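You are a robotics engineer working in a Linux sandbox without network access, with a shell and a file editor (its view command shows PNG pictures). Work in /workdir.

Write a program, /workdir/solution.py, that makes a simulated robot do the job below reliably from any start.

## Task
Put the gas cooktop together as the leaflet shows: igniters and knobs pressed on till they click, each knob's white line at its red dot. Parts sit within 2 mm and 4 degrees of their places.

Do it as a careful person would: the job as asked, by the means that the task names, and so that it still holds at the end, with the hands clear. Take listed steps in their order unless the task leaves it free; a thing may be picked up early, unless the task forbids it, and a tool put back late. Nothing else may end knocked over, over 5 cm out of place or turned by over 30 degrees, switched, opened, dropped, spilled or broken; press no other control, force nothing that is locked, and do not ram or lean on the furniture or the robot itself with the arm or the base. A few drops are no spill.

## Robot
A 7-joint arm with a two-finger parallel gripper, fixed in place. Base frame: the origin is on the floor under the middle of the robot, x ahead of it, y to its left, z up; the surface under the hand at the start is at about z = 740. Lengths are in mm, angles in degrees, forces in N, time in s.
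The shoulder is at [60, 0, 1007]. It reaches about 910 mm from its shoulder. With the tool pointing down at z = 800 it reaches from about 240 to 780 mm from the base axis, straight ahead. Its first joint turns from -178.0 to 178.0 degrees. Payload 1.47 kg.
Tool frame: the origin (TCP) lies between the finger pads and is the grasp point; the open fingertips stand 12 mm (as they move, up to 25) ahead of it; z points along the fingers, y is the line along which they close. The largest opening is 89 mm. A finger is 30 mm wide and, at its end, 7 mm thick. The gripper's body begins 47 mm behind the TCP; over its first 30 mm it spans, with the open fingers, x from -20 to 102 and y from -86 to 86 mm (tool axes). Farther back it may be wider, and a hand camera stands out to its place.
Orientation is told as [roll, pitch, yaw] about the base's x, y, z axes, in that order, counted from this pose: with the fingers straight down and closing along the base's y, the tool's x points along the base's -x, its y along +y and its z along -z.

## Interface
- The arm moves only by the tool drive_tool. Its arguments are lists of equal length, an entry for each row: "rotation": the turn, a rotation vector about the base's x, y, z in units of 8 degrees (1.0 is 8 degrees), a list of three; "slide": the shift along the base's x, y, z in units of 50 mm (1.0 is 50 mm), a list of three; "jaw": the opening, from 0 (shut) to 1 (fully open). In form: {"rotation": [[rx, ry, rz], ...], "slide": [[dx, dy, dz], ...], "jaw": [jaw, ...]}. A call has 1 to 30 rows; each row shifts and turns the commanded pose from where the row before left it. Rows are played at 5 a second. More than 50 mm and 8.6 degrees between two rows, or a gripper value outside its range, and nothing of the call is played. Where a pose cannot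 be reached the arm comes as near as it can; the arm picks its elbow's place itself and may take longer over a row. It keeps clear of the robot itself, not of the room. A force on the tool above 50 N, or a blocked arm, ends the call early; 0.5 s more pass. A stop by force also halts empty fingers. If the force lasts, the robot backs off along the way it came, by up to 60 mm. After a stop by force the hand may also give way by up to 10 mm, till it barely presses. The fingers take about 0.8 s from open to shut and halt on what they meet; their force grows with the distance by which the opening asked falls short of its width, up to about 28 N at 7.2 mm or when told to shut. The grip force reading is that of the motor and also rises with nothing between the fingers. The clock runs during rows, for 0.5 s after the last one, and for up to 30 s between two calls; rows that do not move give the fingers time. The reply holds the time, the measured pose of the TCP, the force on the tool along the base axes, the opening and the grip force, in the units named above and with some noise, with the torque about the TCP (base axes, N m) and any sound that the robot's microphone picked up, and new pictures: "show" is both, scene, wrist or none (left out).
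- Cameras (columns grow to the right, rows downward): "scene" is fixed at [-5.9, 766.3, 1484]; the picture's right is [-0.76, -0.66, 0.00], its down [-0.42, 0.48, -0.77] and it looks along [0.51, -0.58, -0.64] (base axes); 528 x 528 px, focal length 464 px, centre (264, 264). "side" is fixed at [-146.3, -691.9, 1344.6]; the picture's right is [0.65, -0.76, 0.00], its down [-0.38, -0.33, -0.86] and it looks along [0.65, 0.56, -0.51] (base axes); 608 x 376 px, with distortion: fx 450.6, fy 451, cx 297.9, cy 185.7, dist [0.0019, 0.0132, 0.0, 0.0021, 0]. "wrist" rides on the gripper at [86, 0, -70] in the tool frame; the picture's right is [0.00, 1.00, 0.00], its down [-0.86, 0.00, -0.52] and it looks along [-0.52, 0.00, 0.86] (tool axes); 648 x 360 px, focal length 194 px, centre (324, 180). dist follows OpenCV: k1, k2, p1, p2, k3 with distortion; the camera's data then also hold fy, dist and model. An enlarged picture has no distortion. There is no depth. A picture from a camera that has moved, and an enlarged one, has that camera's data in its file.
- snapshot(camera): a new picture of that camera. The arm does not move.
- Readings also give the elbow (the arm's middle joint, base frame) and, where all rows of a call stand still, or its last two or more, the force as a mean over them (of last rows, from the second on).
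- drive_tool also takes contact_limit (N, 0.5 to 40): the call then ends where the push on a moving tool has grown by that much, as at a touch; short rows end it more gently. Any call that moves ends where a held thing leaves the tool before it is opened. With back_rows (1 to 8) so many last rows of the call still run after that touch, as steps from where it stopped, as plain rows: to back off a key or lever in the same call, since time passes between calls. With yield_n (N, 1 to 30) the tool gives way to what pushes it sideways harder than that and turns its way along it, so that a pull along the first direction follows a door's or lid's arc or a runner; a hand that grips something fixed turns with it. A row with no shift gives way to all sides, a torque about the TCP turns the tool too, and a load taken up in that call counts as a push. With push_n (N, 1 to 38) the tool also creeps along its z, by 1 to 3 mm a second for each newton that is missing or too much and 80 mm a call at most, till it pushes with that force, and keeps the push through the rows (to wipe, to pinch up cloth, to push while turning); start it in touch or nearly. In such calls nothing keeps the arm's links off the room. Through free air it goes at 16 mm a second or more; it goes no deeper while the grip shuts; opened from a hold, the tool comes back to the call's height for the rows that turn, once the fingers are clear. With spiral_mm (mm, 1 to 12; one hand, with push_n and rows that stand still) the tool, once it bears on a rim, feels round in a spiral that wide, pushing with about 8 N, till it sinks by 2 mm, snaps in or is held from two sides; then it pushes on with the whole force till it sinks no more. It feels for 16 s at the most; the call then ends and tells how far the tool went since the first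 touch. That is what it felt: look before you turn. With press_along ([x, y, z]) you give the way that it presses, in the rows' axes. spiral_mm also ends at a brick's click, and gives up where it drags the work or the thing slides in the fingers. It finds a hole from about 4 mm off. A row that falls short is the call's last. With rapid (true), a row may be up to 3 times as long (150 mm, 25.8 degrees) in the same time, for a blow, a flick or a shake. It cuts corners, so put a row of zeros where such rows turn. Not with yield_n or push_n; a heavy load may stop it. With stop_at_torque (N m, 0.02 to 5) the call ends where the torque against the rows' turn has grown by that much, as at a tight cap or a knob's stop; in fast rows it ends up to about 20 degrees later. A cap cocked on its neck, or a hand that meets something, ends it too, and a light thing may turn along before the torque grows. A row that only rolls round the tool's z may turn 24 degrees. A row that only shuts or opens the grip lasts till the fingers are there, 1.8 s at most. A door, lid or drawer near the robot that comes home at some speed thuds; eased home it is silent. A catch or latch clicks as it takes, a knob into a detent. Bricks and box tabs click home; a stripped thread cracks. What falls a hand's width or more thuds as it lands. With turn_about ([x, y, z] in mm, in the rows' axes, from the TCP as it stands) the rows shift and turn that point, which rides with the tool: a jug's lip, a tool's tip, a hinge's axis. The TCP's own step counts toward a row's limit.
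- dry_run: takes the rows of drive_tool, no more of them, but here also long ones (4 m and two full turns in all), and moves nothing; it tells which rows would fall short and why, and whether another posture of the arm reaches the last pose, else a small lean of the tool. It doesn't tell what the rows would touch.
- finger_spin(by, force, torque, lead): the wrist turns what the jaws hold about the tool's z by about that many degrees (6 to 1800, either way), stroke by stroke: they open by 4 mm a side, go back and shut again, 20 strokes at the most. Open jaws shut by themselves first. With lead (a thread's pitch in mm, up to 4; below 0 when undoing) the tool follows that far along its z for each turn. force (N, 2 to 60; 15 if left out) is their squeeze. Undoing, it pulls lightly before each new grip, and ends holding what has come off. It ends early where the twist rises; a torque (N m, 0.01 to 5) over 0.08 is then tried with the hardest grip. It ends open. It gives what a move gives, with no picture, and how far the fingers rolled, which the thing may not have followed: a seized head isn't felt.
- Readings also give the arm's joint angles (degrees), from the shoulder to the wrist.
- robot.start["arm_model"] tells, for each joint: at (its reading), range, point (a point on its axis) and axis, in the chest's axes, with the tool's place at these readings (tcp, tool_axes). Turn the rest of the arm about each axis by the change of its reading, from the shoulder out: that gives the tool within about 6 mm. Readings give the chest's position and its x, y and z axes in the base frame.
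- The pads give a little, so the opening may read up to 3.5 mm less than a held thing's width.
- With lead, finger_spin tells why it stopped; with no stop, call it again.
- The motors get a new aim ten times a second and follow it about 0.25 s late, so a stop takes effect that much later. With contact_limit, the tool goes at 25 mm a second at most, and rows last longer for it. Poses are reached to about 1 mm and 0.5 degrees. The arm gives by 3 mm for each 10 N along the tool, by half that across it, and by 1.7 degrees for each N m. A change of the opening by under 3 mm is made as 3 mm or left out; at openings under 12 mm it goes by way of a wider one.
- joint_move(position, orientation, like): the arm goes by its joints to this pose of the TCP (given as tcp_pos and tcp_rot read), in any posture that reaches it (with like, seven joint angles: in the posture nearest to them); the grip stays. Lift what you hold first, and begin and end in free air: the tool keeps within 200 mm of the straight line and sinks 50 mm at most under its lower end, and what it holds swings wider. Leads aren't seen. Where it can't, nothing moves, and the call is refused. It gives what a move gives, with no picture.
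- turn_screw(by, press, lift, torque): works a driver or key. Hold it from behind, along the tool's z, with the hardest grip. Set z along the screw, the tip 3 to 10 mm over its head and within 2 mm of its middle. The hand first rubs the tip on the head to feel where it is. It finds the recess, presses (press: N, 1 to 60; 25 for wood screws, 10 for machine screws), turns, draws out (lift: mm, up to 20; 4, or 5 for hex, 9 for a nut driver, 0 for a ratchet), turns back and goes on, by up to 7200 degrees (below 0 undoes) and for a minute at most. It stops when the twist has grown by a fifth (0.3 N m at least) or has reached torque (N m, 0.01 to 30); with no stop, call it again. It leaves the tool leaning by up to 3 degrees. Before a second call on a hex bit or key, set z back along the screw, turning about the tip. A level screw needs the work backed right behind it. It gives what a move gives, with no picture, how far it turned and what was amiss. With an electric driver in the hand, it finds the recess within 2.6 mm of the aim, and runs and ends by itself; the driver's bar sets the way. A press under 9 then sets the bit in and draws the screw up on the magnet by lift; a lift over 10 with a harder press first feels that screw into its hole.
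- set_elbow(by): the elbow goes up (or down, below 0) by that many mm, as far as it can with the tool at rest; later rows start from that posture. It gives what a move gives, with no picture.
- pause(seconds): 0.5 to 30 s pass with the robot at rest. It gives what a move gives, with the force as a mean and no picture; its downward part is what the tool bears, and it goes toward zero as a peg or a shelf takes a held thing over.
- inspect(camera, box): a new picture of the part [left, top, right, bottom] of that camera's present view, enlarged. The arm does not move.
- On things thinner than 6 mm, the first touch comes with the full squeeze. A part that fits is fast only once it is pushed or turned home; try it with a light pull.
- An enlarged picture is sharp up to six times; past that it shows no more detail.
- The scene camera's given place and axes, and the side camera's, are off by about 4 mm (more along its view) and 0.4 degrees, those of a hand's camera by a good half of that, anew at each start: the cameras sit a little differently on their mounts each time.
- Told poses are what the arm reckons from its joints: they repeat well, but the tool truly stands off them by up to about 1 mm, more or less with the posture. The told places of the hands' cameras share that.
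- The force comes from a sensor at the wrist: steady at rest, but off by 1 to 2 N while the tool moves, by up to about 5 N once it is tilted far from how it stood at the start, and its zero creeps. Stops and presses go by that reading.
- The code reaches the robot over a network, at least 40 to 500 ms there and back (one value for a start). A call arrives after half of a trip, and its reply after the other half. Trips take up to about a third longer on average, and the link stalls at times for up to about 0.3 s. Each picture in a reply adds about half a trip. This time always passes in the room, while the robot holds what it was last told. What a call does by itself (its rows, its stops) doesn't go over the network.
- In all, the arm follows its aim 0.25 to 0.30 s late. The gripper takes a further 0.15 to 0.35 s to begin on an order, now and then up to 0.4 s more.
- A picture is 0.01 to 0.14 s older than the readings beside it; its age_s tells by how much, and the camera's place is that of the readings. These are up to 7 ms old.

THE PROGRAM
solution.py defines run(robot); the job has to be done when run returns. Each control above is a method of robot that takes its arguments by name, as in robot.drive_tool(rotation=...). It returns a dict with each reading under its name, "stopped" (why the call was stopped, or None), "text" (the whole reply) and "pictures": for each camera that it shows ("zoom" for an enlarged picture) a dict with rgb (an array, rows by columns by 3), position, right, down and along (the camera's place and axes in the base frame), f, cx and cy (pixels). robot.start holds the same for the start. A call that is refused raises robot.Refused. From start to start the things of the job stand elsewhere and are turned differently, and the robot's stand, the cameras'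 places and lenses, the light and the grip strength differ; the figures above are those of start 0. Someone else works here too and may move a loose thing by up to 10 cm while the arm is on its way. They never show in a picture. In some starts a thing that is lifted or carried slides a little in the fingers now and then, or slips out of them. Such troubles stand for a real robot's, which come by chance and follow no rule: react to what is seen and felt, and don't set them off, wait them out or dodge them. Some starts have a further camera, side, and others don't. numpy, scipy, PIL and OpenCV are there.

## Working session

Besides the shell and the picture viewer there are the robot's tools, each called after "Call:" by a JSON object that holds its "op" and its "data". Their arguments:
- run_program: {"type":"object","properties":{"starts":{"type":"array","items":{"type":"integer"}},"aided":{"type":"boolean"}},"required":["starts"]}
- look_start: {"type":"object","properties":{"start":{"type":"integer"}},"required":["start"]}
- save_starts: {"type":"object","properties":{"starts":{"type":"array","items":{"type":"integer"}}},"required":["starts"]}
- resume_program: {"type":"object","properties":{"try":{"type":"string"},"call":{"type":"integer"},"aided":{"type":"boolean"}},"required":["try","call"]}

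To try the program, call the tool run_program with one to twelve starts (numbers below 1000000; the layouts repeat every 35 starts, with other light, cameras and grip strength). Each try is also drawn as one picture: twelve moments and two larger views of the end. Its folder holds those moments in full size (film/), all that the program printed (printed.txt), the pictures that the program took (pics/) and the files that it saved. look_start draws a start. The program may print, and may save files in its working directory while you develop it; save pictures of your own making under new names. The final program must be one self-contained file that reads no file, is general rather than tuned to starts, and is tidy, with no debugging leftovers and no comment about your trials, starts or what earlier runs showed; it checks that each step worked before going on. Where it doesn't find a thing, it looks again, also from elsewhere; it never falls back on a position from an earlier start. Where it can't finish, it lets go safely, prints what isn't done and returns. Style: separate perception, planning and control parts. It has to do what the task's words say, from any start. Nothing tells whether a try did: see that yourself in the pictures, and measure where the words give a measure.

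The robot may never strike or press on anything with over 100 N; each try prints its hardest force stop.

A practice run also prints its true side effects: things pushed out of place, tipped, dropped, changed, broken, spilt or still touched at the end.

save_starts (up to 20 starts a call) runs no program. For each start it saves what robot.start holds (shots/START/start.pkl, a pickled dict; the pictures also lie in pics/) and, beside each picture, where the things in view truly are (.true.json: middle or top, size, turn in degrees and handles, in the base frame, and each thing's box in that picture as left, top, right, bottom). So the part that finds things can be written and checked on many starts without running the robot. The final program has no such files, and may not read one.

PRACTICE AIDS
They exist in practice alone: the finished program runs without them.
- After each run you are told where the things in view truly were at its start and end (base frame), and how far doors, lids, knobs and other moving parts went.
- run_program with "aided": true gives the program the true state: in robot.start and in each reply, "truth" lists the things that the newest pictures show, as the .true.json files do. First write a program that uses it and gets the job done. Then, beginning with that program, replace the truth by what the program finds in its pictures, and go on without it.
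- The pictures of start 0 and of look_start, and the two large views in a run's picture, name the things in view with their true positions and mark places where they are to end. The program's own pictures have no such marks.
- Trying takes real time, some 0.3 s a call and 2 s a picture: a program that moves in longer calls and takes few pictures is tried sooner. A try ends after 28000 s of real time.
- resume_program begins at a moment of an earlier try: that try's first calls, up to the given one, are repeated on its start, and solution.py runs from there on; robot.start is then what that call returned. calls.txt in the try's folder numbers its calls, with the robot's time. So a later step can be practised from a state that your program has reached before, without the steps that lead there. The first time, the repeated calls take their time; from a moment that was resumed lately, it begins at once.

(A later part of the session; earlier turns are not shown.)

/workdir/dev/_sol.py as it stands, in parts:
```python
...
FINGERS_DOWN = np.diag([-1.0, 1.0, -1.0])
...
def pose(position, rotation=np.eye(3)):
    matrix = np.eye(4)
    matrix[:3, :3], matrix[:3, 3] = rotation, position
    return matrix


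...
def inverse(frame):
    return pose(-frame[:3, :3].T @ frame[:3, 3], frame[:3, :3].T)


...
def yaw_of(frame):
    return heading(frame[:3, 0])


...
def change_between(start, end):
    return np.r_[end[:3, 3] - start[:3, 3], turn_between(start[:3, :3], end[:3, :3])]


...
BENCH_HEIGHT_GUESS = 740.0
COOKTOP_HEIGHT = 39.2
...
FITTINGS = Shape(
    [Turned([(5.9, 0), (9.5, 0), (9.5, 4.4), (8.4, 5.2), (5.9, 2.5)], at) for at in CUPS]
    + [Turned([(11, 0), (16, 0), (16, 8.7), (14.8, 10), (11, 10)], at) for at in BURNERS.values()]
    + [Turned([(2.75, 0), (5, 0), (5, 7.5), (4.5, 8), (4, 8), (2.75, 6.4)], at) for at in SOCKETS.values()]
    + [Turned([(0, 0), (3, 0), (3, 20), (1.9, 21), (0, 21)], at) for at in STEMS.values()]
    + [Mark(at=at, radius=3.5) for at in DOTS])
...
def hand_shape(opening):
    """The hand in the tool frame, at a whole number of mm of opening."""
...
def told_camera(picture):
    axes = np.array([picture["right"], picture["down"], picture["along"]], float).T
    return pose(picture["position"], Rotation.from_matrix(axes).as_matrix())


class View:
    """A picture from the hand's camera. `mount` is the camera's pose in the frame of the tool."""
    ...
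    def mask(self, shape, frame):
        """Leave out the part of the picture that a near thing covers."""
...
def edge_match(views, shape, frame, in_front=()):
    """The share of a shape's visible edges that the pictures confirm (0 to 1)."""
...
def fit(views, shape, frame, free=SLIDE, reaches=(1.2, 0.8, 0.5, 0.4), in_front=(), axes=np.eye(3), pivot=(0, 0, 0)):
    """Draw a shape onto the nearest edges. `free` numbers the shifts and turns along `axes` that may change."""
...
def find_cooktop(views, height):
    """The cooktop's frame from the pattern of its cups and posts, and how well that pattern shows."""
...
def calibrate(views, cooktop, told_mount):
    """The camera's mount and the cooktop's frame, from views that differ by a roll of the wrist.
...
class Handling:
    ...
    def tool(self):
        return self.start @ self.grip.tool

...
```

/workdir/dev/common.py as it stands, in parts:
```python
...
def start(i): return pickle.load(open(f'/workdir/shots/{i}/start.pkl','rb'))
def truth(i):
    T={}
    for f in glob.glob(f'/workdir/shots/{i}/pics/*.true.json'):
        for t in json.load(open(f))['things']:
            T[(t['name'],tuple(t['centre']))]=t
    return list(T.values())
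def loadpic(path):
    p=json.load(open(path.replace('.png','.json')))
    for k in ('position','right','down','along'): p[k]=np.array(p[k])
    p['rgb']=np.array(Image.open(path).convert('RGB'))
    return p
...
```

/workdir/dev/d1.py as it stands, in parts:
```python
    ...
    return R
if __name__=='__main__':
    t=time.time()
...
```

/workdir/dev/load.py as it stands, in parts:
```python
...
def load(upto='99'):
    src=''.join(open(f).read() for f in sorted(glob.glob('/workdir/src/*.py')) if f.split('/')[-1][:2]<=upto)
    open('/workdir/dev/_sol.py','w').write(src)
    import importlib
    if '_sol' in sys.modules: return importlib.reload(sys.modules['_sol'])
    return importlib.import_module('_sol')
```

View /tmp/a.png

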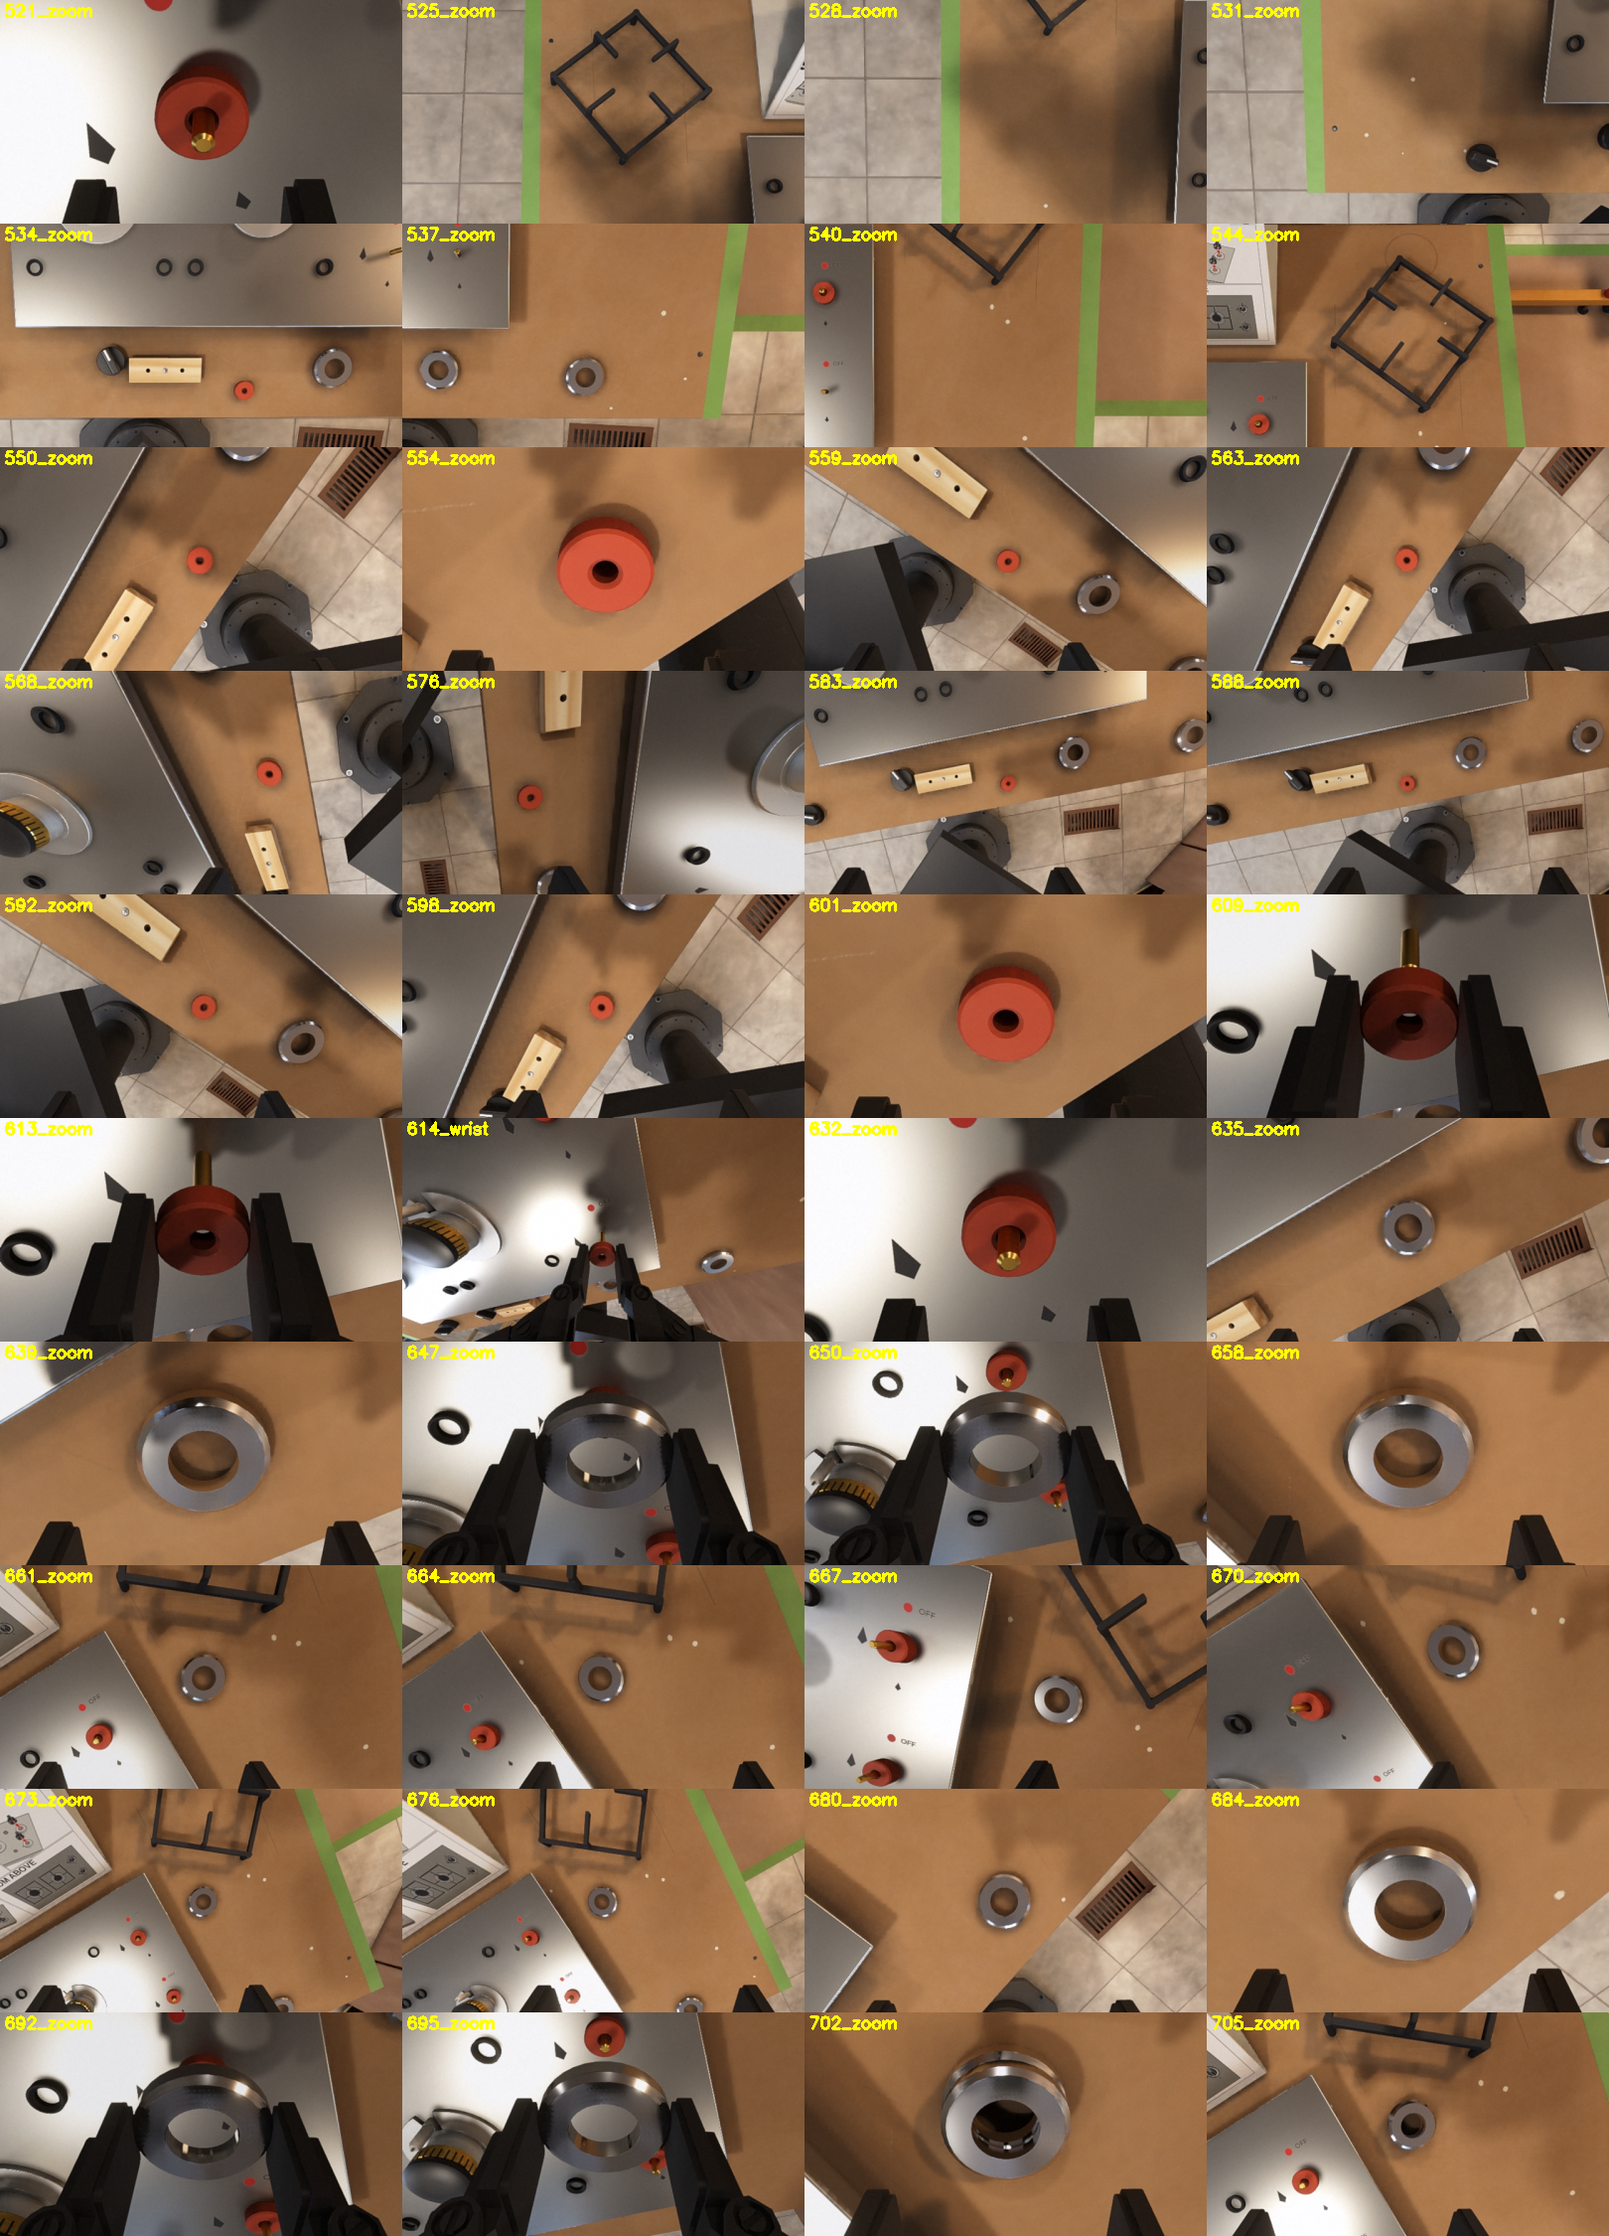

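```bash
cd /workdir && cat src/44_cooktop.py src/42_fit.py src/40_view.py; cat dev/hdr.py; sed -n 1,36p runs/069_start148/calls.txt | tr '\n' ';'
```

```text
# ----------------------------------------------------------------------------
# Perception: the cooktop
# ----------------------------------------------------------------------------

class Plan:
    """A level grid of the base frame: pictures are laid onto it as if seen from straight above."""

    def __init__(self, views, height, step, allowed=None):
        self.step = step
        self.frame = upright(views[0].eye * [1, 1, 0], yaw_of(views[0].frame))
        corners = [view.on_plane(view.size * [[0, 0], [0, 1], [1, 0], [1, 1]], height) for view in views]
        corners = np.clip(apply(inverse(self.frame), np.concatenate(corners)), -800, 800)
        xs, ys = (np.arange(low, high, step) for low, high in zip(corners.min(0)[:2], corners.max(0)[:2]))
        self.places = apply(self.frame, np.stack(np.meshgrid(xs, ys, [0.0]), -1)[:, :, 0])[..., :2]
        self.allowed = True if allowed is None else allowed(self.points(height))

    def cells(self, offsets):
        """Offsets of the base frame in (columns, rows)."""
        return (offsets @ self.frame[:3, :3])[..., :2] / self.step

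    def points(self, height):
        return np.dstack([self.places, np.full(self.places.shape[:2], height)])

    def lay(self, view, image, height):
        """An image of the view as it lies at a height, and where the view shows that plane."""
        pixels = np.clip(view.project(self.points(height)), -9, 9999)
        return sample(image, pixels), ndimage.binary_erosion(view.shows(pixels), iterations=2)

    def grain(self, view, height):
        """The edges at a height as complex numbers: up to 1 in size, with twice their normal's angle."""
        image, shown = self.lay(view, view.soft, height)
        gx, gy = slopes(image)
        grain = ((gx + 1j * gy) ** 2).sum(-1)
        return shown * grain / (np.abs(grain) + View.EDGE_HALF ** 2)

    def kernel(self, points, values):
        """A pattern of values at points around a middle, as a small image."""
        cells = np.round(self.cells(points)).astype(int)
        half = np.abs(cells).max() + 3
        kernel = np.zeros((2 * half + 1, 2 * half + 1), complex)
        columns, rows = (cells + half).T
        np.add.at(kernel, (rows, columns), values / len(points))
        return ndimage.gaussian_filter(kernel, 0.5)

    def match(self, grain, points, tangents):
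        """For each place, how much of a level outline around it shows as an edge (up to 1)."""
        kernel = self.kernel(points, -(unit(self.cells(tangents)) @ [1, 1j]) ** 2)
        return correlate(grain.real, kernel.real) + correlate(grain.imag, kernel.imag)

    def rings(self, view, radius, height):
        return self.match(self.grain(view, height), *circle_edge(radius, 0, self.step / 3))

    def peaks(self, scores, least, apart, count):
        """The (row, column) of the highest local maxima."""
        size = 2 * round(apart / self.step) + 1
        scores = scores * self.allowed
        cells = np.argwhere((scores >= least) & (scores == ndimage.maximum_filter(scores, size)))
        return [tuple(cell) for cell in cells[np.argsort(-scores[tuple(cells.T)])[:count]]]


def correlate(image, kernel):
    return cv2.filter2D(image.astype(np.float32), -1, kernel.astype(np.float32), borderType=cv2.BORDER_CONSTANT)


def find_cooktop(views, height):
    """The cooktop's frame from the pattern of its cups and posts, and how well that pattern shows."""
    plan = Plan(views, height, 1.5)
    cups, posts = (ndimage.maximum_filter(np.max([plan.rings(view, radius, height + z) for view in views], 0), 3)
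                   for radius, z in ((9.3, 3), (15.6, 8)))
    pattern = [(cups, at) for at in CUPS] + [(posts, at) for at in BURNERS.values()]
    middle = np.mean(CUPS, 0)
    best = -1.0, None, None
    for yaw in np.arange(0, 180, 1.0):
        total = np.zeros_like(cups)
        for scores, at in pattern:
            offset = np.round(plan.cells(turn(yaw * UP) @ (at - middle)))
            total += cv2.warpAffine(scores, np.c_[np.eye(2), -offset], scores.shape[::-1], flags=cv2.INTER_NEAREST)
        if total.max() > best[0]:
            best = total.max(), yaw, plan.places[np.unravel_index(total.argmax(), total.shape)]
    score, yaw, place = best
    frames = [upright([*place, height], yaw + half_turn) @ pose(-middle) for half_turn in (0, 180)]
    frames = [fit(views, FITTINGS, frame, SLIDE_TURN, (3, 2, 1.5)) for frame in frames]
    frame = max(frames, key=lambda f: edge_match(views, FITTINGS, f) + edge_match(views, PLATE, f))
    return frame, float(score) / len(pattern)


def calibrate(views, cooktop, told_mount):
    """The camera's mount and the cooktop's frame, from views that differ by a roll of the wrist.

    Such views tell neither the camera's turn about the tool's z, which is left as told,
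    nor its height from that of the cooktop, which must therefore be a felt one.
    """
    sightings = []
    for view in views:
        frame = best_shift([view], FITTINGS, cooktop, grid(7, 0.7))
        frame = fit([view], FITTINGS, frame, (0, 1, 2, 5), (2.5, 2, 1.5, 1))
        frame = fit([view], FITTINGS, frame, ANYWHERE, (1, 0.7, 0.5, 0.5))
        points, pixels, _ = view.outline(FITTINGS, frame)
        sightings.append((view, points[::10], pixels[::10]))

    def unpack(x):
        return moved(told_mount, x[:6]), moved(cooktop, np.insert(x[6:], 2, 0))

    def misses(x):
        mount, frame = unpack(x)
        found = [x[:3] / 10, x[3:6], x[8:10], 300 * x[5:6]]
        for view, points, pixels in sightings:
            view.remount(mount)
            found.append((view.project(apply(frame, points)) - pixels).ravel())
        return np.concatenate(found)

    mount, frame = unpack(optimize.least_squares(misses, np.zeros(11)).x)
    return mount, upright(frame[:3, 3], yaw_of(frame))


def refit_cooktop(views, cooktop, in_front):
    """The cooktop as near pictures show it, with how well it matches and how many of its edge points show."""
    middle = views[0].on_plane(views[0].size / 2, cooktop[2, 3])
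    pivot = apply(inverse(cooktop), middle)
    frame = best_shift(views, FITTINGS, cooktop, grid(5, 0.7), in_front)
    frame = fit(views, FITTINGS, frame, SLIDE_TURN, (2, 1.2), in_front, pivot=pivot)
    frame = fit(views, FITTINGS, frame, (0, 1, 2, 5), (0.8, 0.6, 0.5), in_front, pivot=pivot)
    shown = sum(len(view.outline(FITTINGS, frame, in_front)[0]) for view in views)
    return frame, edge_match(views, FITTINGS, frame, in_front), shown


def robust_step(rows, misses, weights, scale, prior):
    """Reweighted least squares for rows @ step = misses; `prior` holds each unknown near zero."""
    step = np.zeros(rows.shape[1])
    for _ in range(4):
        weight = weights / (1 + ((misses - rows @ step) / scale) ** 2)
        step = np.linalg.solve(rows.T @ (rows * weight[:, None]) + np.diag(prior), rows.T @ (weight * misses))
    return step


SLIDE, SLIDE_TURN, ANYWHERE = (0, 1), (0, 1, 5), (0, 1, 2, 3, 4, 5)


def edge_match(views, shape, frame, in_front=()):
    """The share of a shape's visible edges that the pictures confirm (0 to 1)."""
    scores = []
    for view in views:
        _, pixels, normals = view.outline(shape, frame, in_front)
        scores.append(view.crispness(pixels, normals))
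    scores = np.concatenate(scores)
    return float(scores.sum() / (len(scores) + 5))


def best_shift(views, shape, frame, shifts, in_front=()):
    """The frame moved by that one of the shifts at which its edges show best."""
    total = np.zeros(len(shifts))
    for view in views:
        points, _, normals = view.outline(shape, frame, in_front)
        every = max(1, len(points) // 200)
        pixels = view.project(apply(frame, points[::every]) + shifts[:, None])
        total += (view.edge_score(pixels, normals[::every]) * view.shows(pixels)).sum(1) * every
    return shifted(frame, shifts[total.argmax()])


def fit(views, shape, frame, free=SLIDE, reaches=(1.2, 0.8, 0.5, 0.4), in_front=(), axes=np.eye(3), pivot=(0, 0, 0)):
    """Draw a shape onto the nearest edges. `free` numbers the shifts and turns along `axes` that may change."""
    changes = np.kron(np.eye(2), axes.T)[list(free)]
    for reach in reaches:
        rows, misses, weights = [], [], []
        for view in views:
            points, pixels, normals = view.outline(shape, frame, in_front)
            if len(points) < 6:
                continue
            span = max(1.2, reach / float(np.median(view.pixel_size(apply(frame, points)))))
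            offsets, weight = view.nearest_edges(pixels, normals, span)
            nudged = [view.project(apply(moved(frame, 0.01 * change, pivot), points)) for change in changes]
            rows.append(np.stack([((n - pixels) * normals).sum(1) * 100 for n in nudged], 1) / span)
            misses.append(offsets / span)
            weights.append(weight)
        if not rows:
            break
        step = robust_step(*map(np.concatenate, (rows, misses, weights)), 0.35, np.full(len(changes), 0.3))
        frame = moved(frame, step @ changes, pivot)
    return frame


# ----------------------------------------------------------------------------
# Perception: pictures, and fitting shapes to the edges in them
# ----------------------------------------------------------------------------

def sample(image, pixels):
    """Bilinear values of an image at an array of (column, row) places."""
    flat = np.asarray(pixels, np.float32).reshape(-1, 2)
    width = 1024
    padded = np.zeros((max(1, -(-len(flat) // width)) * width, 2), np.float32)
    padded[:len(flat)] = flat
    values = cv2.remap(image, padded.reshape(-1, width, 2), None, cv2.INTER_LINEAR)
    return values.reshape(len(padded), -1)[:len(flat)].reshape(np.shape(pixels)[:-1] + image.shape[2:])


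def slopes(image):
    return cv2.Scharr(image, cv2.CV_32F, 1, 0) / 32, cv2.Scharr(image, cv2.CV_32F, 0, 1) / 32


def told_camera(picture):
    axes = np.array([picture["right"], picture["down"], picture["along"]], float).T
    return pose(picture["position"], Rotation.from_matrix(axes).as_matrix())


class View:
    """A picture from the hand's camera. `mount` is the camera's pose in the frame of the tool."""

    EDGE_HALF = 0.015

    def __init__(self, picture, tool, mount):
        self.tool = tool
        self.focal = float(picture["f"])
        self.centre = np.array([picture["cx"], picture["cy"]], float) - 0.5
        self.rgb = np.asarray(picture["rgb"], np.float32) / 255
        self.size = np.array(self.rgb.shape[1::-1])
        self.masked = np.zeros(self.rgb.shape[:2], np.float32)
        self.soft = cv2.GaussianBlur(np.sqrt(self.rgb + 0.02), (0, 0), 0.7)
        self.slopes = slopes(self.soft)
        self.remount(mount)

    def remount(self, mount):
        self.frame = self.tool @ mount
        self.back = inverse(self.frame)
        self.eye = self.frame[:3, 3]

    def project(self, points):
        local = apply(self.back, points)
        return self.centre + self.focal * local[..., :2] / np.maximum(local[..., 2:], 1e-3)

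    def pixel_size(self, points):
        return np.abs(apply(self.back, points)[..., 2]) / self.focal

    def on_plane(self, pixels, height):
        rays = np.concatenate([(pixels - self.centre) / self.focal, np.ones(np.shape(pixels)[:-1] + (1,))], -1)
        rays = rays @ self.frame[:3, :3].T
        return self.eye + rays * ((height - self.eye[2]) / rays[..., 2:])

    def mask(self, shape, frame):
        """Leave out the part of the picture that a near thing covers."""
        for skin in shape.skins:
            points = apply(frame, skin)
            points = points[apply(self.back, points)[:, 2] > 20]
            if len(points) > 2:
                hull = cv2.convexHull(np.round(self.project(points)).astype(np.int32))
                cv2.fillConvexPoly(self.masked, hull, 1)
                cv2.polylines(self.masked, [hull], True, 1, round(self.focal / 40))

    def shows(self, pixels):
        inside = ((pixels > 2) & (pixels < self.size - 3)).all(-1)
        return inside & (sample(self.masked, np.clip(pixels, -9, 9999)) == 0)

    def sees(self, points, in_front):
        """Which points are in the picture, with none of some bodies before them."""
        seen = self.shows(self.project(points))
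        for shape, frame in in_front:
            back = inverse(frame)
            seen &= ~shape.hides(apply(back, points), apply(back, self.eye))
        return seen

    def colours(self, points, in_front):
        return sample(self.rgb, self.project(points[self.sees(points, in_front)]))

    def edge_strength(self, pixels, normals):
        """How much the picture changes across, rather than along, an edge."""
        gx, gy = (sample(slope, pixels) for slope in self.slopes)
        nx, ny = normals[..., :1], normals[..., 1:]
        across = np.linalg.norm(gx * nx + gy * ny, axis=-1)
        along = np.linalg.norm(gy * nx - gx * ny, axis=-1)
        return np.maximum(across - along, 0)

    def edge_score(self, pixels, normals):
        strength = self.edge_strength(pixels, normals)
        return strength ** 2 / (strength ** 2 + self.EDGE_HALF ** 2)

    def crispness(self, pixels, normals):
        """Like edge_score, but a mere shading, which is as strong beside the edge, counts for nothing."""
        offsets = np.array([-3.5, -0.7, 0, 0.7, 3.5])
        strength = self.edge_strength(pixels[:, None] + offsets[:, None] * normals[:, None], normals[:, None])
        crest = np.maximum(strength[:, 1:4].max(1) - strength[:, [0, 4]].min(1), 0)
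        return crest ** 2 / (crest ** 2 + (0.8 * self.EDGE_HALF) ** 2)

    def outline(self, shape, frame, in_front=()):
        """A shape's visible edge points (own frame), with their pixels and normals in the picture."""
        points, tangents = shape.edges(apply(inverse(frame), self.eye))
        seen = self.sees(apply(frame, points), in_front)
        points, tangents = points[seen], tangents[seen]
        pixels = self.project(apply(frame, points))
        along = self.project(apply(frame, points + 0.1 * tangents)) - pixels
        return points, pixels, unit(along @ [[0, 1], [-1, 0]])

    def nearest_edges(self, pixels, normals, reach):
        """For each pixel, the offset along its normal to the likeliest edge, and that edge's weight."""
        offsets = np.arange(-math.ceil(reach) - 1, math.ceil(reach) + 1.01, 0.5)
        strength = self.edge_strength(pixels[:, None] + offsets[:, None] * normals[:, None], normals[:, None])
        strength = ndimage.gaussian_filter1d(strength, 0.8, axis=1)
        before, here, after = strength[:, :-2], strength[:, 1:-1], strength[:, 2:]
        weight = here ** 2 / (here ** 2 + self.EDGE_HALF ** 2) * ((here >= before) & (here > after))
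        best = (weight * np.exp(-(offsets[1:-1] / reach) ** 2)).argmax(1)
        pick = np.arange(len(pixels)), best
        bend = before[pick] - 2 * here[pick] + after[pick]
        fine = np.clip(0.25 * (before[pick] - after[pick]) / np.minimum(bend, -1e-9), -0.25, 0.25)
        return offsets[1:-1][best] + fine, weight[pick]


from common import *
from load import load; S=load(); globals().update({k:v for k,v in vars(S).items() if not k.startswith('__')})
np.set_printoptions(precision=2,suppress=True,linewidth=170)
def draw(v,items,k=1,crop=None):
    im=cv2.resize((v.rgb*255).astype('u1'),None,fx=k,fy=k,interpolation=cv2.INTER_CUBIC)
    for it in items:
        _,px,_=v.outline(*it)
        for p in px: 
            x,y=np.round((p+0.5)*k-0.5).astype(int); im[y,x]=(0,255,0)
    if crop is not None:
        c,w=crop; c=(v.project(c)*k).astype(int); im=np.pad(im,((w,w),(w,w),(0,0))); c=np.clip(c,0,np.array(im.shape[1::-1])-2*w)
        im=im[c[1]:c[1]+2*w,c[0]:c[0]+2*w]
    return im
1 3.5 s joint_move;2 4.7 s pause;3 4.8 s inspect;4 7.2 s joint_move;5 8.4 s pause;6 8.5 s inspect;7 10.3 s joint_move;8 11.4 s pause;9 11.6 s inspect;10 18.1 s drive_tool;11 20.7 s joint_move;12 23.5 s drive_tool;13 30.0 s drive_tool;14 31.1 s pause;15 33.0 s drive_tool;16 35.9 s joint_move;17 37.1 s pause;18 37.2 s snapshot;19 39.5 s joint_move;20 40.7 s pause;21 40.9 s snapshot;22 43.2 s joint_move;23 44.3 s pause;24 44.5 s snapshot;25 46.8 s joint_move;26 47.9 s pause;27 48.1 s snapshot;28 50.5 s drive_tool;29 53.0 s drive_tool;30 55.5 s drive_tool;31 58.1 s joint_move;32 59.3 s pause;33 59.4 s inspect;34 60.7 s joint_move;35 61.9 s pause;36 62.1 s inspect;
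```

```bash
cd /workdir && cat dev/common.py dev/load.py | head -60; cat > dev/cal2.py <<'EOF'
from hdr import *
import sys,os
def tool0(run):
    # told mount: from the nominal figures, refined by a start's own picture if there is one
    return None
def views_of(run):
    fs=sorted(glob.glob(f'/workdir/runs/{run}/pics/*.png'))
    first=[f for f in fs if not os.path.basename(f).startswith('000')]
    cal=[f for f in first if 'wrist' in f][:4]
    zo=[f for f in first if f<cal[0]]
    return zo,cal
R=np.array([[0,1,0],[-0.8572,0,-0.515],[-0.515,0,0.8572]]).T
print(json.load(open('/workdir/runs/069_start148/pics/023_wrist.json')))
print(json.load(open('/workdir/runs/069_start148/pics/000_wrist.json')))
EOF
cd dev && python cal2.py; ls ../shots | tr '\n' ' '
```

```text
import json,glob,pickle
import numpy as np, cv2
from PIL import Image
def start(i): return pickle.load(open(f'/workdir/shots/{i}/start.pkl','rb'))
def truth(i):
    T={}
    for f in glob.glob(f'/workdir/shots/{i}/pics/*.true.json'):
        for t in json.load(open(f))['things']:
            T[(t['name'],tuple(t['centre']))]=t
    return list(T.values())
def loadpic(path):
    p=json.load(open(path.replace('.png','.json')))
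    for k in ('position','right','down','along'): p[k]=np.array(p[k])
    p['rgb']=np.array(Image.open(path).convert('RGB'))
    return p
def proj(p,P):
    d=np.asarray(P,float)-p['position']
    z=d@p['along']
    return np.stack([p['cx']+p['f']*(d@p['right'])/z, p['cy']+p.get('fy',p['f'])*(d@p['down'])/z],-1),z
def ortho(p,x0,x1,y0,y1,z,res):
    xs=np.arange(x1,x0,-res); ys=np.arange(y1,y0,-res)
    X,Y=np.meshgrid(xs,ys,indexing='ij')
    uv,zz=proj(p,np.stack([X,Y,np.full_like(X,z)],-1))
    uv[zz<=0]=-10
    return cv2.remap(p['rgb'],(uv[...,0]-.5).astype('f4'),(uv[...,1]-.5).astype('f4'),cv2.INTER_CUBIC)
def sheet(ims,cols,path):
    h=max(i.shape[0] for i in ims); w=max(i.shape[1] for i in ims)
    rows=(len(ims)+cols-1)//cols
    W=np.zeros((rows*h,cols*w,3),np.uint8)
    for k,i in enumerate(ims):
        if i.ndim==2: i=np.dstack([i]*3)
        W[k//cols*h:k//cols*h+i.shape[0],k%cols*w:k%cols*w+i.shape[1]]=i
    Image.fromarray(W).save(path)
import glob,sys,types
def load(upto='99'):
    src=''.join(open(f).read() for f in sorted(glob.glob('/workdir/src/*.py')) if f.split('/')[-1][:2]<=upto)
    open('/workdir/dev/_sol.py','w').write(src)
    import importlib
    if '_sol' in sys.modules: return importlib.reload(sys.modules['_sol'])
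    return importlib.import_module('_sol')
{'position': [455.4, 322.4, 964.6], 'right': [-0.8665, -0.4993, 0.0009], 'down': [-0.4264, 0.7409, 0.519], 'along': [-0.2597, 0.4493, -0.8548], 'f': 193.7, 'cx': 324.0, 'cy': 180.0, 'age_s': 0.102}
{'position': [335.5, 332.0, 1086.2], 'right': [-0.0003, 1.0, 0.0008], 'down': [0.8552, -0.0002, 0.5183], 'along': [0.5183, 0.0007, -0.8552], 'f': 193.7, 'cx': 324.0, 'cy': 180.0, 'age_s': 0.109}
0 1 10 11 12 13 14 15 16 17 18 19 2 20 21 22 23 24 25 26 27 28 29 3 30 31 32 33 34 4 5 6 7 8 9 
```

Call:
{"op": "save_starts", "data": {"starts": [148]}}

```text
shots/148: start.pkl, pics/000_scene.true.json, pics/000_wrist.true.json, pics/000_side.true.json
```

```bash
cd /workdir && for r in runs/069_start1*; do echo -n "$r: "; sed -n 10,16p $r/calls.txt | cut -d' ' -f2,4 | tr '\n' ';'; echo; done; grep -n "COOKTOP_HEIGHT\b.*=\|BENCH_HEIGHT_GUESS.*=\|FREE_SPOTS =" src/*.py; cat > dev/cal2.py <<'EOF'
from hdr import *
import sys,os
st=start(148)
def tool_of(r):
    return pose(r['tcp_pos'],Rotation.from_euler('xyz',r['tcp_rot'],degrees=True).as_matrix()@FINGERS_DOWN)
told=inverse(tool_of(st))@told_camera(st['pictures']['wrist'])
print(told)
def V(run,name,mount,opening=14):
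    p=loadpic(glob.glob(f'/workdir/runs/{run}/pics/{name}_*.png')[0]); tool=told_camera(p)@inverse(told)
    v=View(p,tool,mount); v.mask(hand_shape(opening),tool); return v
if __name__=='__main__':
    run='069_start148'
    vs=[V(run,n,told,89) for n in ('003','007','010')]
    for rise in (0,-20,20):
        f,s=find_cooktop(vs,BENCH_HEIGHT_GUESS+COOKTOP_HEIGHT+rise); print(rise,s,f[:3,3],yaw_of(f))
    f,s=find_cooktop(vs,BENCH_HEIGHT_GUESS+COOKTOP_HEIGHT)
    f=fit(vs,FITTINGS,f,(0,1,2,5),(3,2,1.5)); print(f[:3,3],yaw_of(f))
    for n in ('023','026','030','033'): print(V(run,n,told).tool[:3,3])
    for z in (776,778,780,782,784,788):
        g=f.copy(); g[2,3]=z
        vs=[V(run,n,told) for n in ('023','026','030','033')]
        m,c=calibrate(vs,g,told)
        print(z,change_between(told,m),c[:3,3],yaw_of(c),edge_match(vs,FITTINGS,c))
EOF
cd dev && python cal2.py; python -c "
from common import *
for t in truth(148):
    if 'cooktop' in t['name']: print(t)"
```

```text
runs/069_start142: 17.2 drive_tool;19.1 joint_move;21.1 drive_tool;25.8 drive_tool;26.8 pause;28.6 drive_tool;31.5 joint_move;
runs/069_start143: 19.5 drive_tool;21.6 joint_move;23.8 drive_tool;27.5 drive_tool;28.7 pause;30.7 drive_tool;33.8 joint_move;
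runs/069_start144: 16.3 drive_tool;18.1 joint_move;20.2 drive_tool;25.7 drive_tool;26.8 pause;28.6 drive_tool;31.5 joint_move;
runs/069_start145: 21.5 drive_tool;22.6 pause;24.4 drive_tool;27.2 joint_move;28.3 pause;28.4 snapshot;30.6 joint_move;
runs/069_start146: 17.2 drive_tool;19.7 joint_move;22.5 drive_tool;26.7 drive_tool;27.7 pause;29.5 drive_tool;32.4 joint_move;
runs/069_start147: 22.0 drive_tool;23.0 pause;24.9 drive_tool;27.7 joint_move;28.8 pause;28.8 snapshot;31.0 joint_move;
runs/069_start148: 18.1 drive_tool;20.7 joint_move;23.5 drive_tool;30.0 drive_tool;31.1 pause;33.0 drive_tool;35.9 joint_move;
runs/069_start149: 19.9 drive_tool;23.2 joint_move;26.2 drive_tool;31.4 drive_tool;32.7 pause;35.0 drive_tool;38.1 joint_move;
runs/069_start150: 17.1 drive_tool;18.9 joint_move;20.9 drive_tool;25.0 drive_tool;26.0 pause;27.8 drive_tool;30.6 joint_move;
runs/069_start151: 18.3 drive_tool;20.3 joint_move;22.3 drive_tool;27.3 drive_tool;28.4 pause;30.2 drive_tool;33.2 joint_move;
runs/069_start152: 19.1 drive_tool;22.0 joint_move;25.1 drive_tool;30.1 drive_tool;31.4 pause;33.5 drive_tool;36.5 joint_move;
runs/069_start153: 15.4 drive_tool;17.4 joint_move;19.4 drive_tool;24.3 drive_tool;25.4 pause;27.2 drive_tool;30.1 joint_move;
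src/30_catalogue.py:7:BENCH_HEIGHT_GUESS = 740.0
src/30_catalogue.py:8:COOKTOP_HEIGHT = 39.2
src/30_catalogue.py:17:FREE_SPOTS = [np.array([x, y, 0.0]) for x, y in ((-35, 55), (0, 48), (35, 55))]
[[  0.    -0.86  -0.52  84.48]
 [  1.    -0.     0.     1.9 ]
 [ -0.    -0.52   0.86 -69.75]
 [  0.     0.     0.     1.  ]]
0 0.9152240753173828 [445.76 366.16 779.2 ] 44.98970531182457
-20 0.6521089553833008 [446.61 371.41 759.2 ] 45.74915818763887
20 0.8942642211914062 [444.64 362.82 799.2 ] 45.03292551882939
[445.25 365.11 784.64] 45.05366610004349
[414.79 396.7  895.07]
[413.02 399.16 894.99]
[410.77 398.57 894.37]
[410.57 395.95 894.59]
776 [-2.28  2.26  4.08  0.2  -0.15  0.  ] [447.73 363.87 776.  ] 45.00905155192806 0.6892001550350376
778 [-2.79  2.1   3.03  0.28 -0.06  0.  ] [447.51 364.23 778.  ] 44.95662264952787 0.7216601530248853
780 [-3.71  1.82  2.17  0.2  -0.13  0.  ] [446.35 364.25 780.  ] 45.041759772555395 0.7597605951021629
782 [-4.67  1.02  4.92 -0.02  0.1  -0.  ] [446.29 363.92 782.  ] 45.08279015466385 0.9200640926334374
784 [-4.24  0.92  3.42 -0.07 -0.05 -0.  ] [446.24 363.91 784.  ] 45.078375879657415 0.917626051838382
788 [-4.24  0.93 -0.57 -0.07 -0.05 -0.  ] [446.23 363.91 788.  ] 45.07861692948047 0.9176181333195754
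```

Call:
{"op": "save_starts", "data": {"starts": [105,106,107,108,109,110,111,112,113,114,115,116,117,118,119,120,121,122,123,124]}}

```text
shots/105: start.pkl, pics/000_scene.true.json, pics/000_wrist.true.json, pics/000_side.true.json
shots/106: start.pkl, pics/000_scene.true.json, pics/000_wrist.true.json, pics/000_side.true.json
shots/107: start.pkl, pics/000_scene.true.json, pics/000_wrist.true.json, pics/000_side.true.json
shots/108: start.pkl, pics/000_scene.true.json, pics/000_wrist.true.json, pics/000_side.true.json
shots/109: start.pkl, pics/000_scene.true.json, pics/000_wrist.true.json, pics/000_side.true.json
shots/110: start.pkl, pics/000_scene.true.json, pics/000_wrist.true.json, pics/000_side.true.json
shots/111: start.pkl, pics/000_scene.true.json, pics/000_wrist.true.json, pics/000_side.true.json
shots/112: start.pkl, pics/000_scene.true.json, pics/000_wrist.true.json, pics/000_side.true.json
shots/113: start.pkl, pics/000_scene.true.json, pics/000_wrist.true.json, pics/000_side.true.json
shots/114: start.pkl, pics/000_scene.true.json, pics/000_wrist.true.json, pics/000_side.true.json
shots/115: start.pkl, pics/000_scene.true.json, pics/000_wrist.true.json, pics/000_side.true.json
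shots/116: start.pkl, pics/000_scene.true.json, pics/000_wrist.true.json, pics/000_side.true.json
shots/117: start.pkl, pics/000_scene.true.json, pics/000_wrist.true.json, pics/000_side.true.json
shots/118: start.pkl, pics/000_scene.true.json, pics/000_wrist.true.json, pics/000_side.true.json
shots/119: start.pkl, pics/000_scene.true.json, pics/000_wrist.true.json, pics/000_side.true.json
shots/120: start.pkl, pics/000_scene.true.json, pics/000_wrist.true.json, pics/000_side.true.json
shots/121: start.pkl, pics/000_scene.true.json, pics/000_wrist.true.json, pics/000_side.true.json
shots/122: start.pkl, pics/000_scene.true.json, pics/000_wrist.true.json, pics/000_side.true.json
shots/123: start.pkl, pics/000_scene.true.json, pics/000_wrist.true.json, pics/000_side.true.json
shots/124: start.pkl, pics/000_scene.true.json, pics/000_wrist.true.json, pics/000_side.true.json
```

Call:
{"op": "save_starts", "data": {"starts": [125,126,127,128,129,130,131,132,133,134,135,136,137,138,139,141,142,143,144,145]}}

```text
shots/125: start.pkl, pics/000_scene.true.json, pics/000_wrist.true.json, pics/000_side.true.json
shots/126: start.pkl, pics/000_scene.true.json, pics/000_wrist.true.json, pics/000_side.true.json
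shots/127: start.pkl, pics/000_scene.true.json, pics/000_wrist.true.json, pics/000_side.true.json
shots/128: start.pkl, pics/000_scene.true.json, pics/000_wrist.true.json, pics/000_side.true.json
shots/129: start.pkl, pics/000_scene.true.json, pics/000_wrist.true.json, pics/000_side.true.json
shots/130: start.pkl, pics/000_scene.true.json, pics/000_wrist.true.json, pics/000_side.true.json
shots/131: start.pkl, pics/000_scene.true.json, pics/000_wrist.true.json, pics/000_side.true.json
shots/132: start.pkl, pics/000_scene.true.json, pics/000_wrist.true.json, pics/000_side.true.json
shots/133: start.pkl, pics/000_scene.true.json, pics/000_wrist.true.json, pics/000_side.true.json
shots/134: start.pkl, pics/000_scene.true.json, pics/000_wrist.true.json, pics/000_side.true.json
shots/135: start.pkl, pics/000_scene.true.json, pics/000_wrist.true.json, pics/000_side.true.json
shots/136: start.pkl, pics/000_scene.true.json, pics/000_wrist.true.json, pics/000_side.true.json
shots/137: start.pkl, pics/000_scene.true.json, pics/000_wrist.true.json, pics/000_side.true.json
shots/138: start.pkl, pics/000_scene.true.json, pics/000_wrist.true.json, pics/000_side.true.json
shots/139: start.pkl, pics/000_scene.true.json, pics/000_wrist.true.json, pics/000_side.true.json
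shots/141: start.pkl, pics/000_scene.true.json, pics/000_wrist.true.json, pics/000_side.true.json
shots/142: start.pkl, pics/000_scene.true.json, pics/000_wrist.true.json, pics/000_side.true.json
shots/143: start.pkl, pics/000_scene.true.json, pics/000_wrist.true.json, pics/000_side.true.json
shots/144: start.pkl, pics/000_scene.true.json, pics/000_wrist.true.json, pics/000_side.true.json
shots/145: start.pkl, pics/000_scene.true.json, pics/000_wrist.true.json, pics/000_side.true.json
```

Call:
{"op": "save_starts", "data": {"starts": [146,147,149,150,151,152,153]}}

```text
shots/146: start.pkl, pics/000_scene.true.json, pics/000_wrist.true.json, pics/000_side.true.json
shots/147: start.pkl, pics/000_scene.true.json, pics/000_wrist.true.json, pics/000_side.true.json
shots/149: start.pkl, pics/000_scene.true.json, pics/000_wrist.true.json, pics/000_side.true.json
shots/150: start.pkl, pics/000_scene.true.json, pics/000_wrist.true.json, pics/000_side.true.json
shots/151: start.pkl, pics/000_scene.true.json, pics/000_wrist.true.json, pics/000_side.true.json
shots/152: start.pkl, pics/000_scene.true.json, pics/000_wrist.true.json, pics/000_side.true.json
shots/153: start.pkl, pics/000_scene.true.json, pics/000_wrist.true.json, pics/000_side.true.json
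```

```bash
cd /workdir && grep -n -A8 "^def grid\|^def ticks\|^def moved\|^def change_between" src/10_geometry.py; ls -d runs/05[5-9]* runs/06* | xargs -n1 basename | tr '\n' ' '; nproc
```

```text
90:def moved(frame, change, pivot=(0, 0, 0)):
91-    """A frame after a shift and a turn (six numbers, base axes) about a point of its own."""
92-    rotation = turn(change[3:]) @ frame[:3, :3]
93-    return pose(apply(frame, pivot) + change[:3] - rotation @ np.asarray(pivot, float), rotation)
94-
95-
96:def change_between(start, end):
97-    return np.r_[end[:3, 3] - start[:3, 3], turn_between(start[:3, :3], end[:3, :3])]
98-
99-
100-def hand_down(camera_side, lean=0.0):
101-    """Fingers down, the camera towards a heading; a positive lean raises the camera."""
102-    return turn((camera_side + 180) * UP) @ turn([0, lean, 0]) @ FINGERS_DOWN
103-
104-
055_start122 056_start118 057_start127 058_start122 059_start122 060_start127 061_start118 062_start118 062_start121 062_start122 062_start127 063_start129 063_start130 063_start131 063_start132 063_start133 063_start134 063_start135 063_start136 063_start137 063_start138 063_start139 063_start141 064_start131 065_start131 066_start131 067_start131 068_start131 069_start142 069_start143 069_start144 069_start145 069_start146 069_start147 069_start148 069_start149 069_start150 069_start151 069_start152 069_start153 2
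```

```bash
cd /workdir && grep -h -A6 "^def grid\|^def ticks" src/*.py; ls -d runs/*start1[0-9][0-9] | xargs -n1 basename | cut -c1-3 | sort | uniq -c | tr '\n' ' '
cat > dev/cal3.py <<'EOF'
from hdr import *
import sys,os,time
def tool_of(r):
    return pose(r['tcp_pos'],Rotation.from_euler('xyz',r['tcp_rot'],degrees=True).as_matrix()@FINGERS_DOWN)
def data(run):
    n=int(run.split('start')[1]); st=start(n)
    told=inverse(tool_of(st))@told_camera(st['pictures']['wrist'])
    fs=[f for f in sorted(glob.glob(f'/workdir/runs/{run}/pics/*.png')) if not os.path.basename(f).startswith('000')]
    cal=[f for f in fs if 'wrist' in os.path.basename(f)][:4]
    zo=[f for f in fs if f<cal[0]][-3:]
    def V(f,mount,opening):
        p=loadpic(f); tool=told_camera(p)@inverse(told)
        v=View(p,tool,mount); v.mask(hand_shape(opening),tool); return v
    return told,zo,cal,V
def locate(zo,V,mount):
    vs=[V(f,mount,89) for f in zo]
    for rise in (0,-20,20,-40,40):
        f,s=find_cooktop(vs,BENCH_HEIGHT_GUESS+COOKTOP_HEIGHT+rise)
        if s>0.7: break
    return fit(vs,FITTINGS,f,(0,1,2,5),(3,2,1.5))
def runs():
    seen={}
    for r in sorted(glob.glob('/workdir/runs/*start1[0-9][0-9]')):
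        n=int(r.split('start')[1])
        if n not in seen and len(glob.glob(r+'/pics/*.png'))>30: seen[n]=os.path.basename(r)
    return list(seen.values())
if __name__=='__main__':
    out={}
    for run in runs():
        told,zo,cal,V=data(run)
        f=locate(zo,V,told); g=f.copy(); g[2,3]=779.2
        vs=[V(x,told,14) for x in cal]; t=time.time()
        m,c=calibrate(vs,g,told)
        out[run]=(f,m,c)
        print(run,round(f[2,3],1),change_between(told,m)[:5],np.round(c[:2,3]-f[:2,3],1),round(edge_match(vs,FITTINGS,c),2),round(time.time()-t,1),flush=True)
    pickle.dump(out,open(sys.argv[1],'wb'))
EOF
cd dev && python cal3.py /tmp/cal_old.pkl
```

```text
def ticks(low, high, spacing):
    return np.linspace(low, high, math.ceil(np.linalg.norm(np.subtract(high, low)) / spacing) + 1)


def grid(reach, step, first=(1, 0, 0), second=(0, 1, 0)):
    marks = np.arange(-round(reach / step), round(reach / step) + 1) * step
    return (marks[:, None, None] * np.array(first) + marks[:, None] * np.array(second)).reshape(-1, 3)


class Turned:
    """A solid of revolution about z, given by the (radius, height) corners of its section.
     12 048      12 049       3 050       1 051       1 052       1 053       1 054       1 055       1 056       1 057       1 058       1 059       1 060       1 061       4 062      12 063       1 064       1 065       1 066       1 067       1 068      12 069 048_start105 772.9 [ 1.48 -1.06 -5.59  0.11  0.07] [-0.8  2.3] 0.93 0.3
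048_start106 776.2 [ 2.91  2.76 -1.94  0.02 -0.17] [-1. -2.] 0.93 0.3
048_start107 779.5 [-1.5  -1.21  1.04 -0.27 -0.23] [-3.  -1.6] 0.93 0.3
048_start108 781.0 [-0.94 -0.41  1.53  0.14  0.2 ] [3.  2.1] 0.92 0.3
048_start109 778.1 [-2.26  0.88 -0.41  0.04 -0.05] [-1.5 -2.5] 0.92 0.3
048_start110 776.6 [ 0.36  1.25 -1.53  0.16 -0.04] [ 0.4 -0.4] 0.92 0.2
048_start111 782.1 [-0.69  0.95  3.57 -0.06  0.21] [ 3.2 -0.8] 0.93 0.3
048_start112 777.2 [ 2.45 -0.28 -2.94 -0.03  0.2 ] [2.5 2.4] 0.93 0.3
048_start113 772.8 [ 1.43  0.39 -4.78 -0.11 -0.04] [ 0.5 -1.1] 0.93 0.3
048_start114 781.9 [-0.37 -0.48  2.94 -0.09 -0.13] [ 0.1 -0.4] 0.93 0.3
048_start115 784.0 [-2.18  1.8   4.51 -0.09 -0.05] [ 0.2 -2.4] 0.91 0.3
048_start116 778.4 [ 2.49  0.6  -1.67  0.01  0.01] [ 2.4 -0.7] 0.9 0.3
049_start117 780.3 [-0.27  0.63  1.45 -0.07 -0.06] [2.  0.1] 0.92 0.3
049_start118 775.8 [ 3.94  1.14 -4.22 -0.1  -0.08] [ 2.1 -1.5] 0.93 0.3
049_start119 782.6 [-2.26  0.14  2.44 -0.09  0.02] [-0.4 -0.5] 0.91 0.3
049_start120 780.7 [-1.85  2.9   1.35  0.15 -0.02] [-0.2 -0.4] 0.91 0.3
049_start121 777.4 [ 0.02 -0.95 -0.92  0.02 -0.17] [-1.9  1. ] 0.9 0.2
049_start122 782.5 [-1.18 -0.18  3.44  0.03 -0.17] [-0.5  1.2] 0.93 0.3
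049_start123 779.7 [ 0.04 -0.64 -0.07 -0.06  0.13] [1.2 1. ] 0.93 0.2
049_start124 776.2 [-0.42 -1.11 -3.13 -0.04 -0.17] [-2.4 -2.1] 0.91 0.3
049_start125 776.5 [-0.51 -4.9  -1.96  0.12  0.21] [-2.8  5.6] 0.91 0.3
049_start126 779.6 [-0.01 -1.41  0.79  0.16  0.02] [1.1 3. ] 0.93 0.3
049_start127 775.4 [ 0.71  0.4  -2.98  0.03 -0.16] [-1.8 -0.4] 0.92 0.3
049_start128 781.5 [-1.34  0.88  1.42  0.15  0.08] [0.6 0.4] 0.92 0.3
063_start129 779.2 [-3.38 -0.45  0.83 -0.11 -0.24] [-4.1  1.7] 0.93 0.2
063_start130 783.3 [-2.93 -0.48  4.31  0.11  0.1 ] [-1.2  0.3] 0.92 0.3
063_start131 778.5 [ 2.56 -1.05 -1.28  0.09 -0.12] [-0.1  2.1] 0.92 0.3
063_start132 778.6 [-2.03  3.12  0.31 -0.09  0.01] [ 0.7 -4.1] 0.92 0.2
063_start133 778.3 [ 2.42 -0.59 -1.24  0.07  0.25] [ 4.7 -2.2] 0.93 0.3
063_start134 777.6 [ 0.11 -0.43 -1.47  0.01 -0.08] [-1.  -0.6] 0.88 0.3
063_start135 777.3 [ 1.28 -1.69 -2.51 -0.03 -0.16] [-2.2  1.3] 0.92 0.3
063_start136 777.9 [ 0.44 -3.36 -2.29  0.03 -0.21] [0.4 4.9] 0.92 0.3
063_start137 776.6 [ 2.7   0.38 -3.15 -0.11  0.11] [2.8 0.5] 0.93 0.3
063_start138 780.6 [-2.12  0.31  0.65 -0.23  0.24] [ 1.7 -1.9] 0.93 0.3
063_start139 776.5 [ 0.55 -1.17 -1.43  0.11 -0.08] [0.4 1.7] 0.93 0.3
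063_start141 779.3 [-0.71  0.76 -0.18  0.03 -0.02] [-0.4 -0. ] 0.93 0.2
069_start142 777.0 [ 0.39  1.45 -2.02  0.02 -0.23] [-1.8 -1.4] 0.94 0.3
069_start143 771.9 [ 4.21 -0.69 -3.6   0.36 -0.44] [3.1 4. ] 0.9 0.4
069_start144 780.4 [-1.46  2.91  2.43  0.22 -0.05] [ 0.5 -0.8] 0.92 0.3
069_start145 776.0 [-0.56 -2.25 -3.17  0.13  0.04] [-3.4  1.1] 0.93 0.3
069_start146 775.3 [ 0.41  0.94 -2.16  0.02 -0.24] [-1.9 -2. ] 0.92 0.3
069_start147 780.2 [ 0.97 -0.21  1.52 -0.15  0.01] [1.8 1.1] 0.93 0.3
069_start148 784.6 [-4.23  1.75  2.53  0.23  0.02] [ 1.1 -0.8] 0.75 0.4
069_start149 775.8 [-0.03  2.25 -2.4  -0.21 -0.24] [-1.7 -4.7] 0.92 0.3
069_start150 774.7 [ 3.01 -0.38 -3.93 -0.05 -0.1 ] [ 0.9 -0.2] 0.91 0.3
069_start151 777.4 [ 0.03  0.15 -0.51 -0.19 -0.24] [-1.6 -1.6] 0.92 0.3
069_start152 778.6 [ 0.71  0.42  0.97 -0.21 -0.12] [ 2.2 -2.2] 0.92 0.3
069_start153 779.1 [ 2.31  0.52  0.06 -0.26  0.16] [ 4.1 -2.1] 0.93 0.3
```

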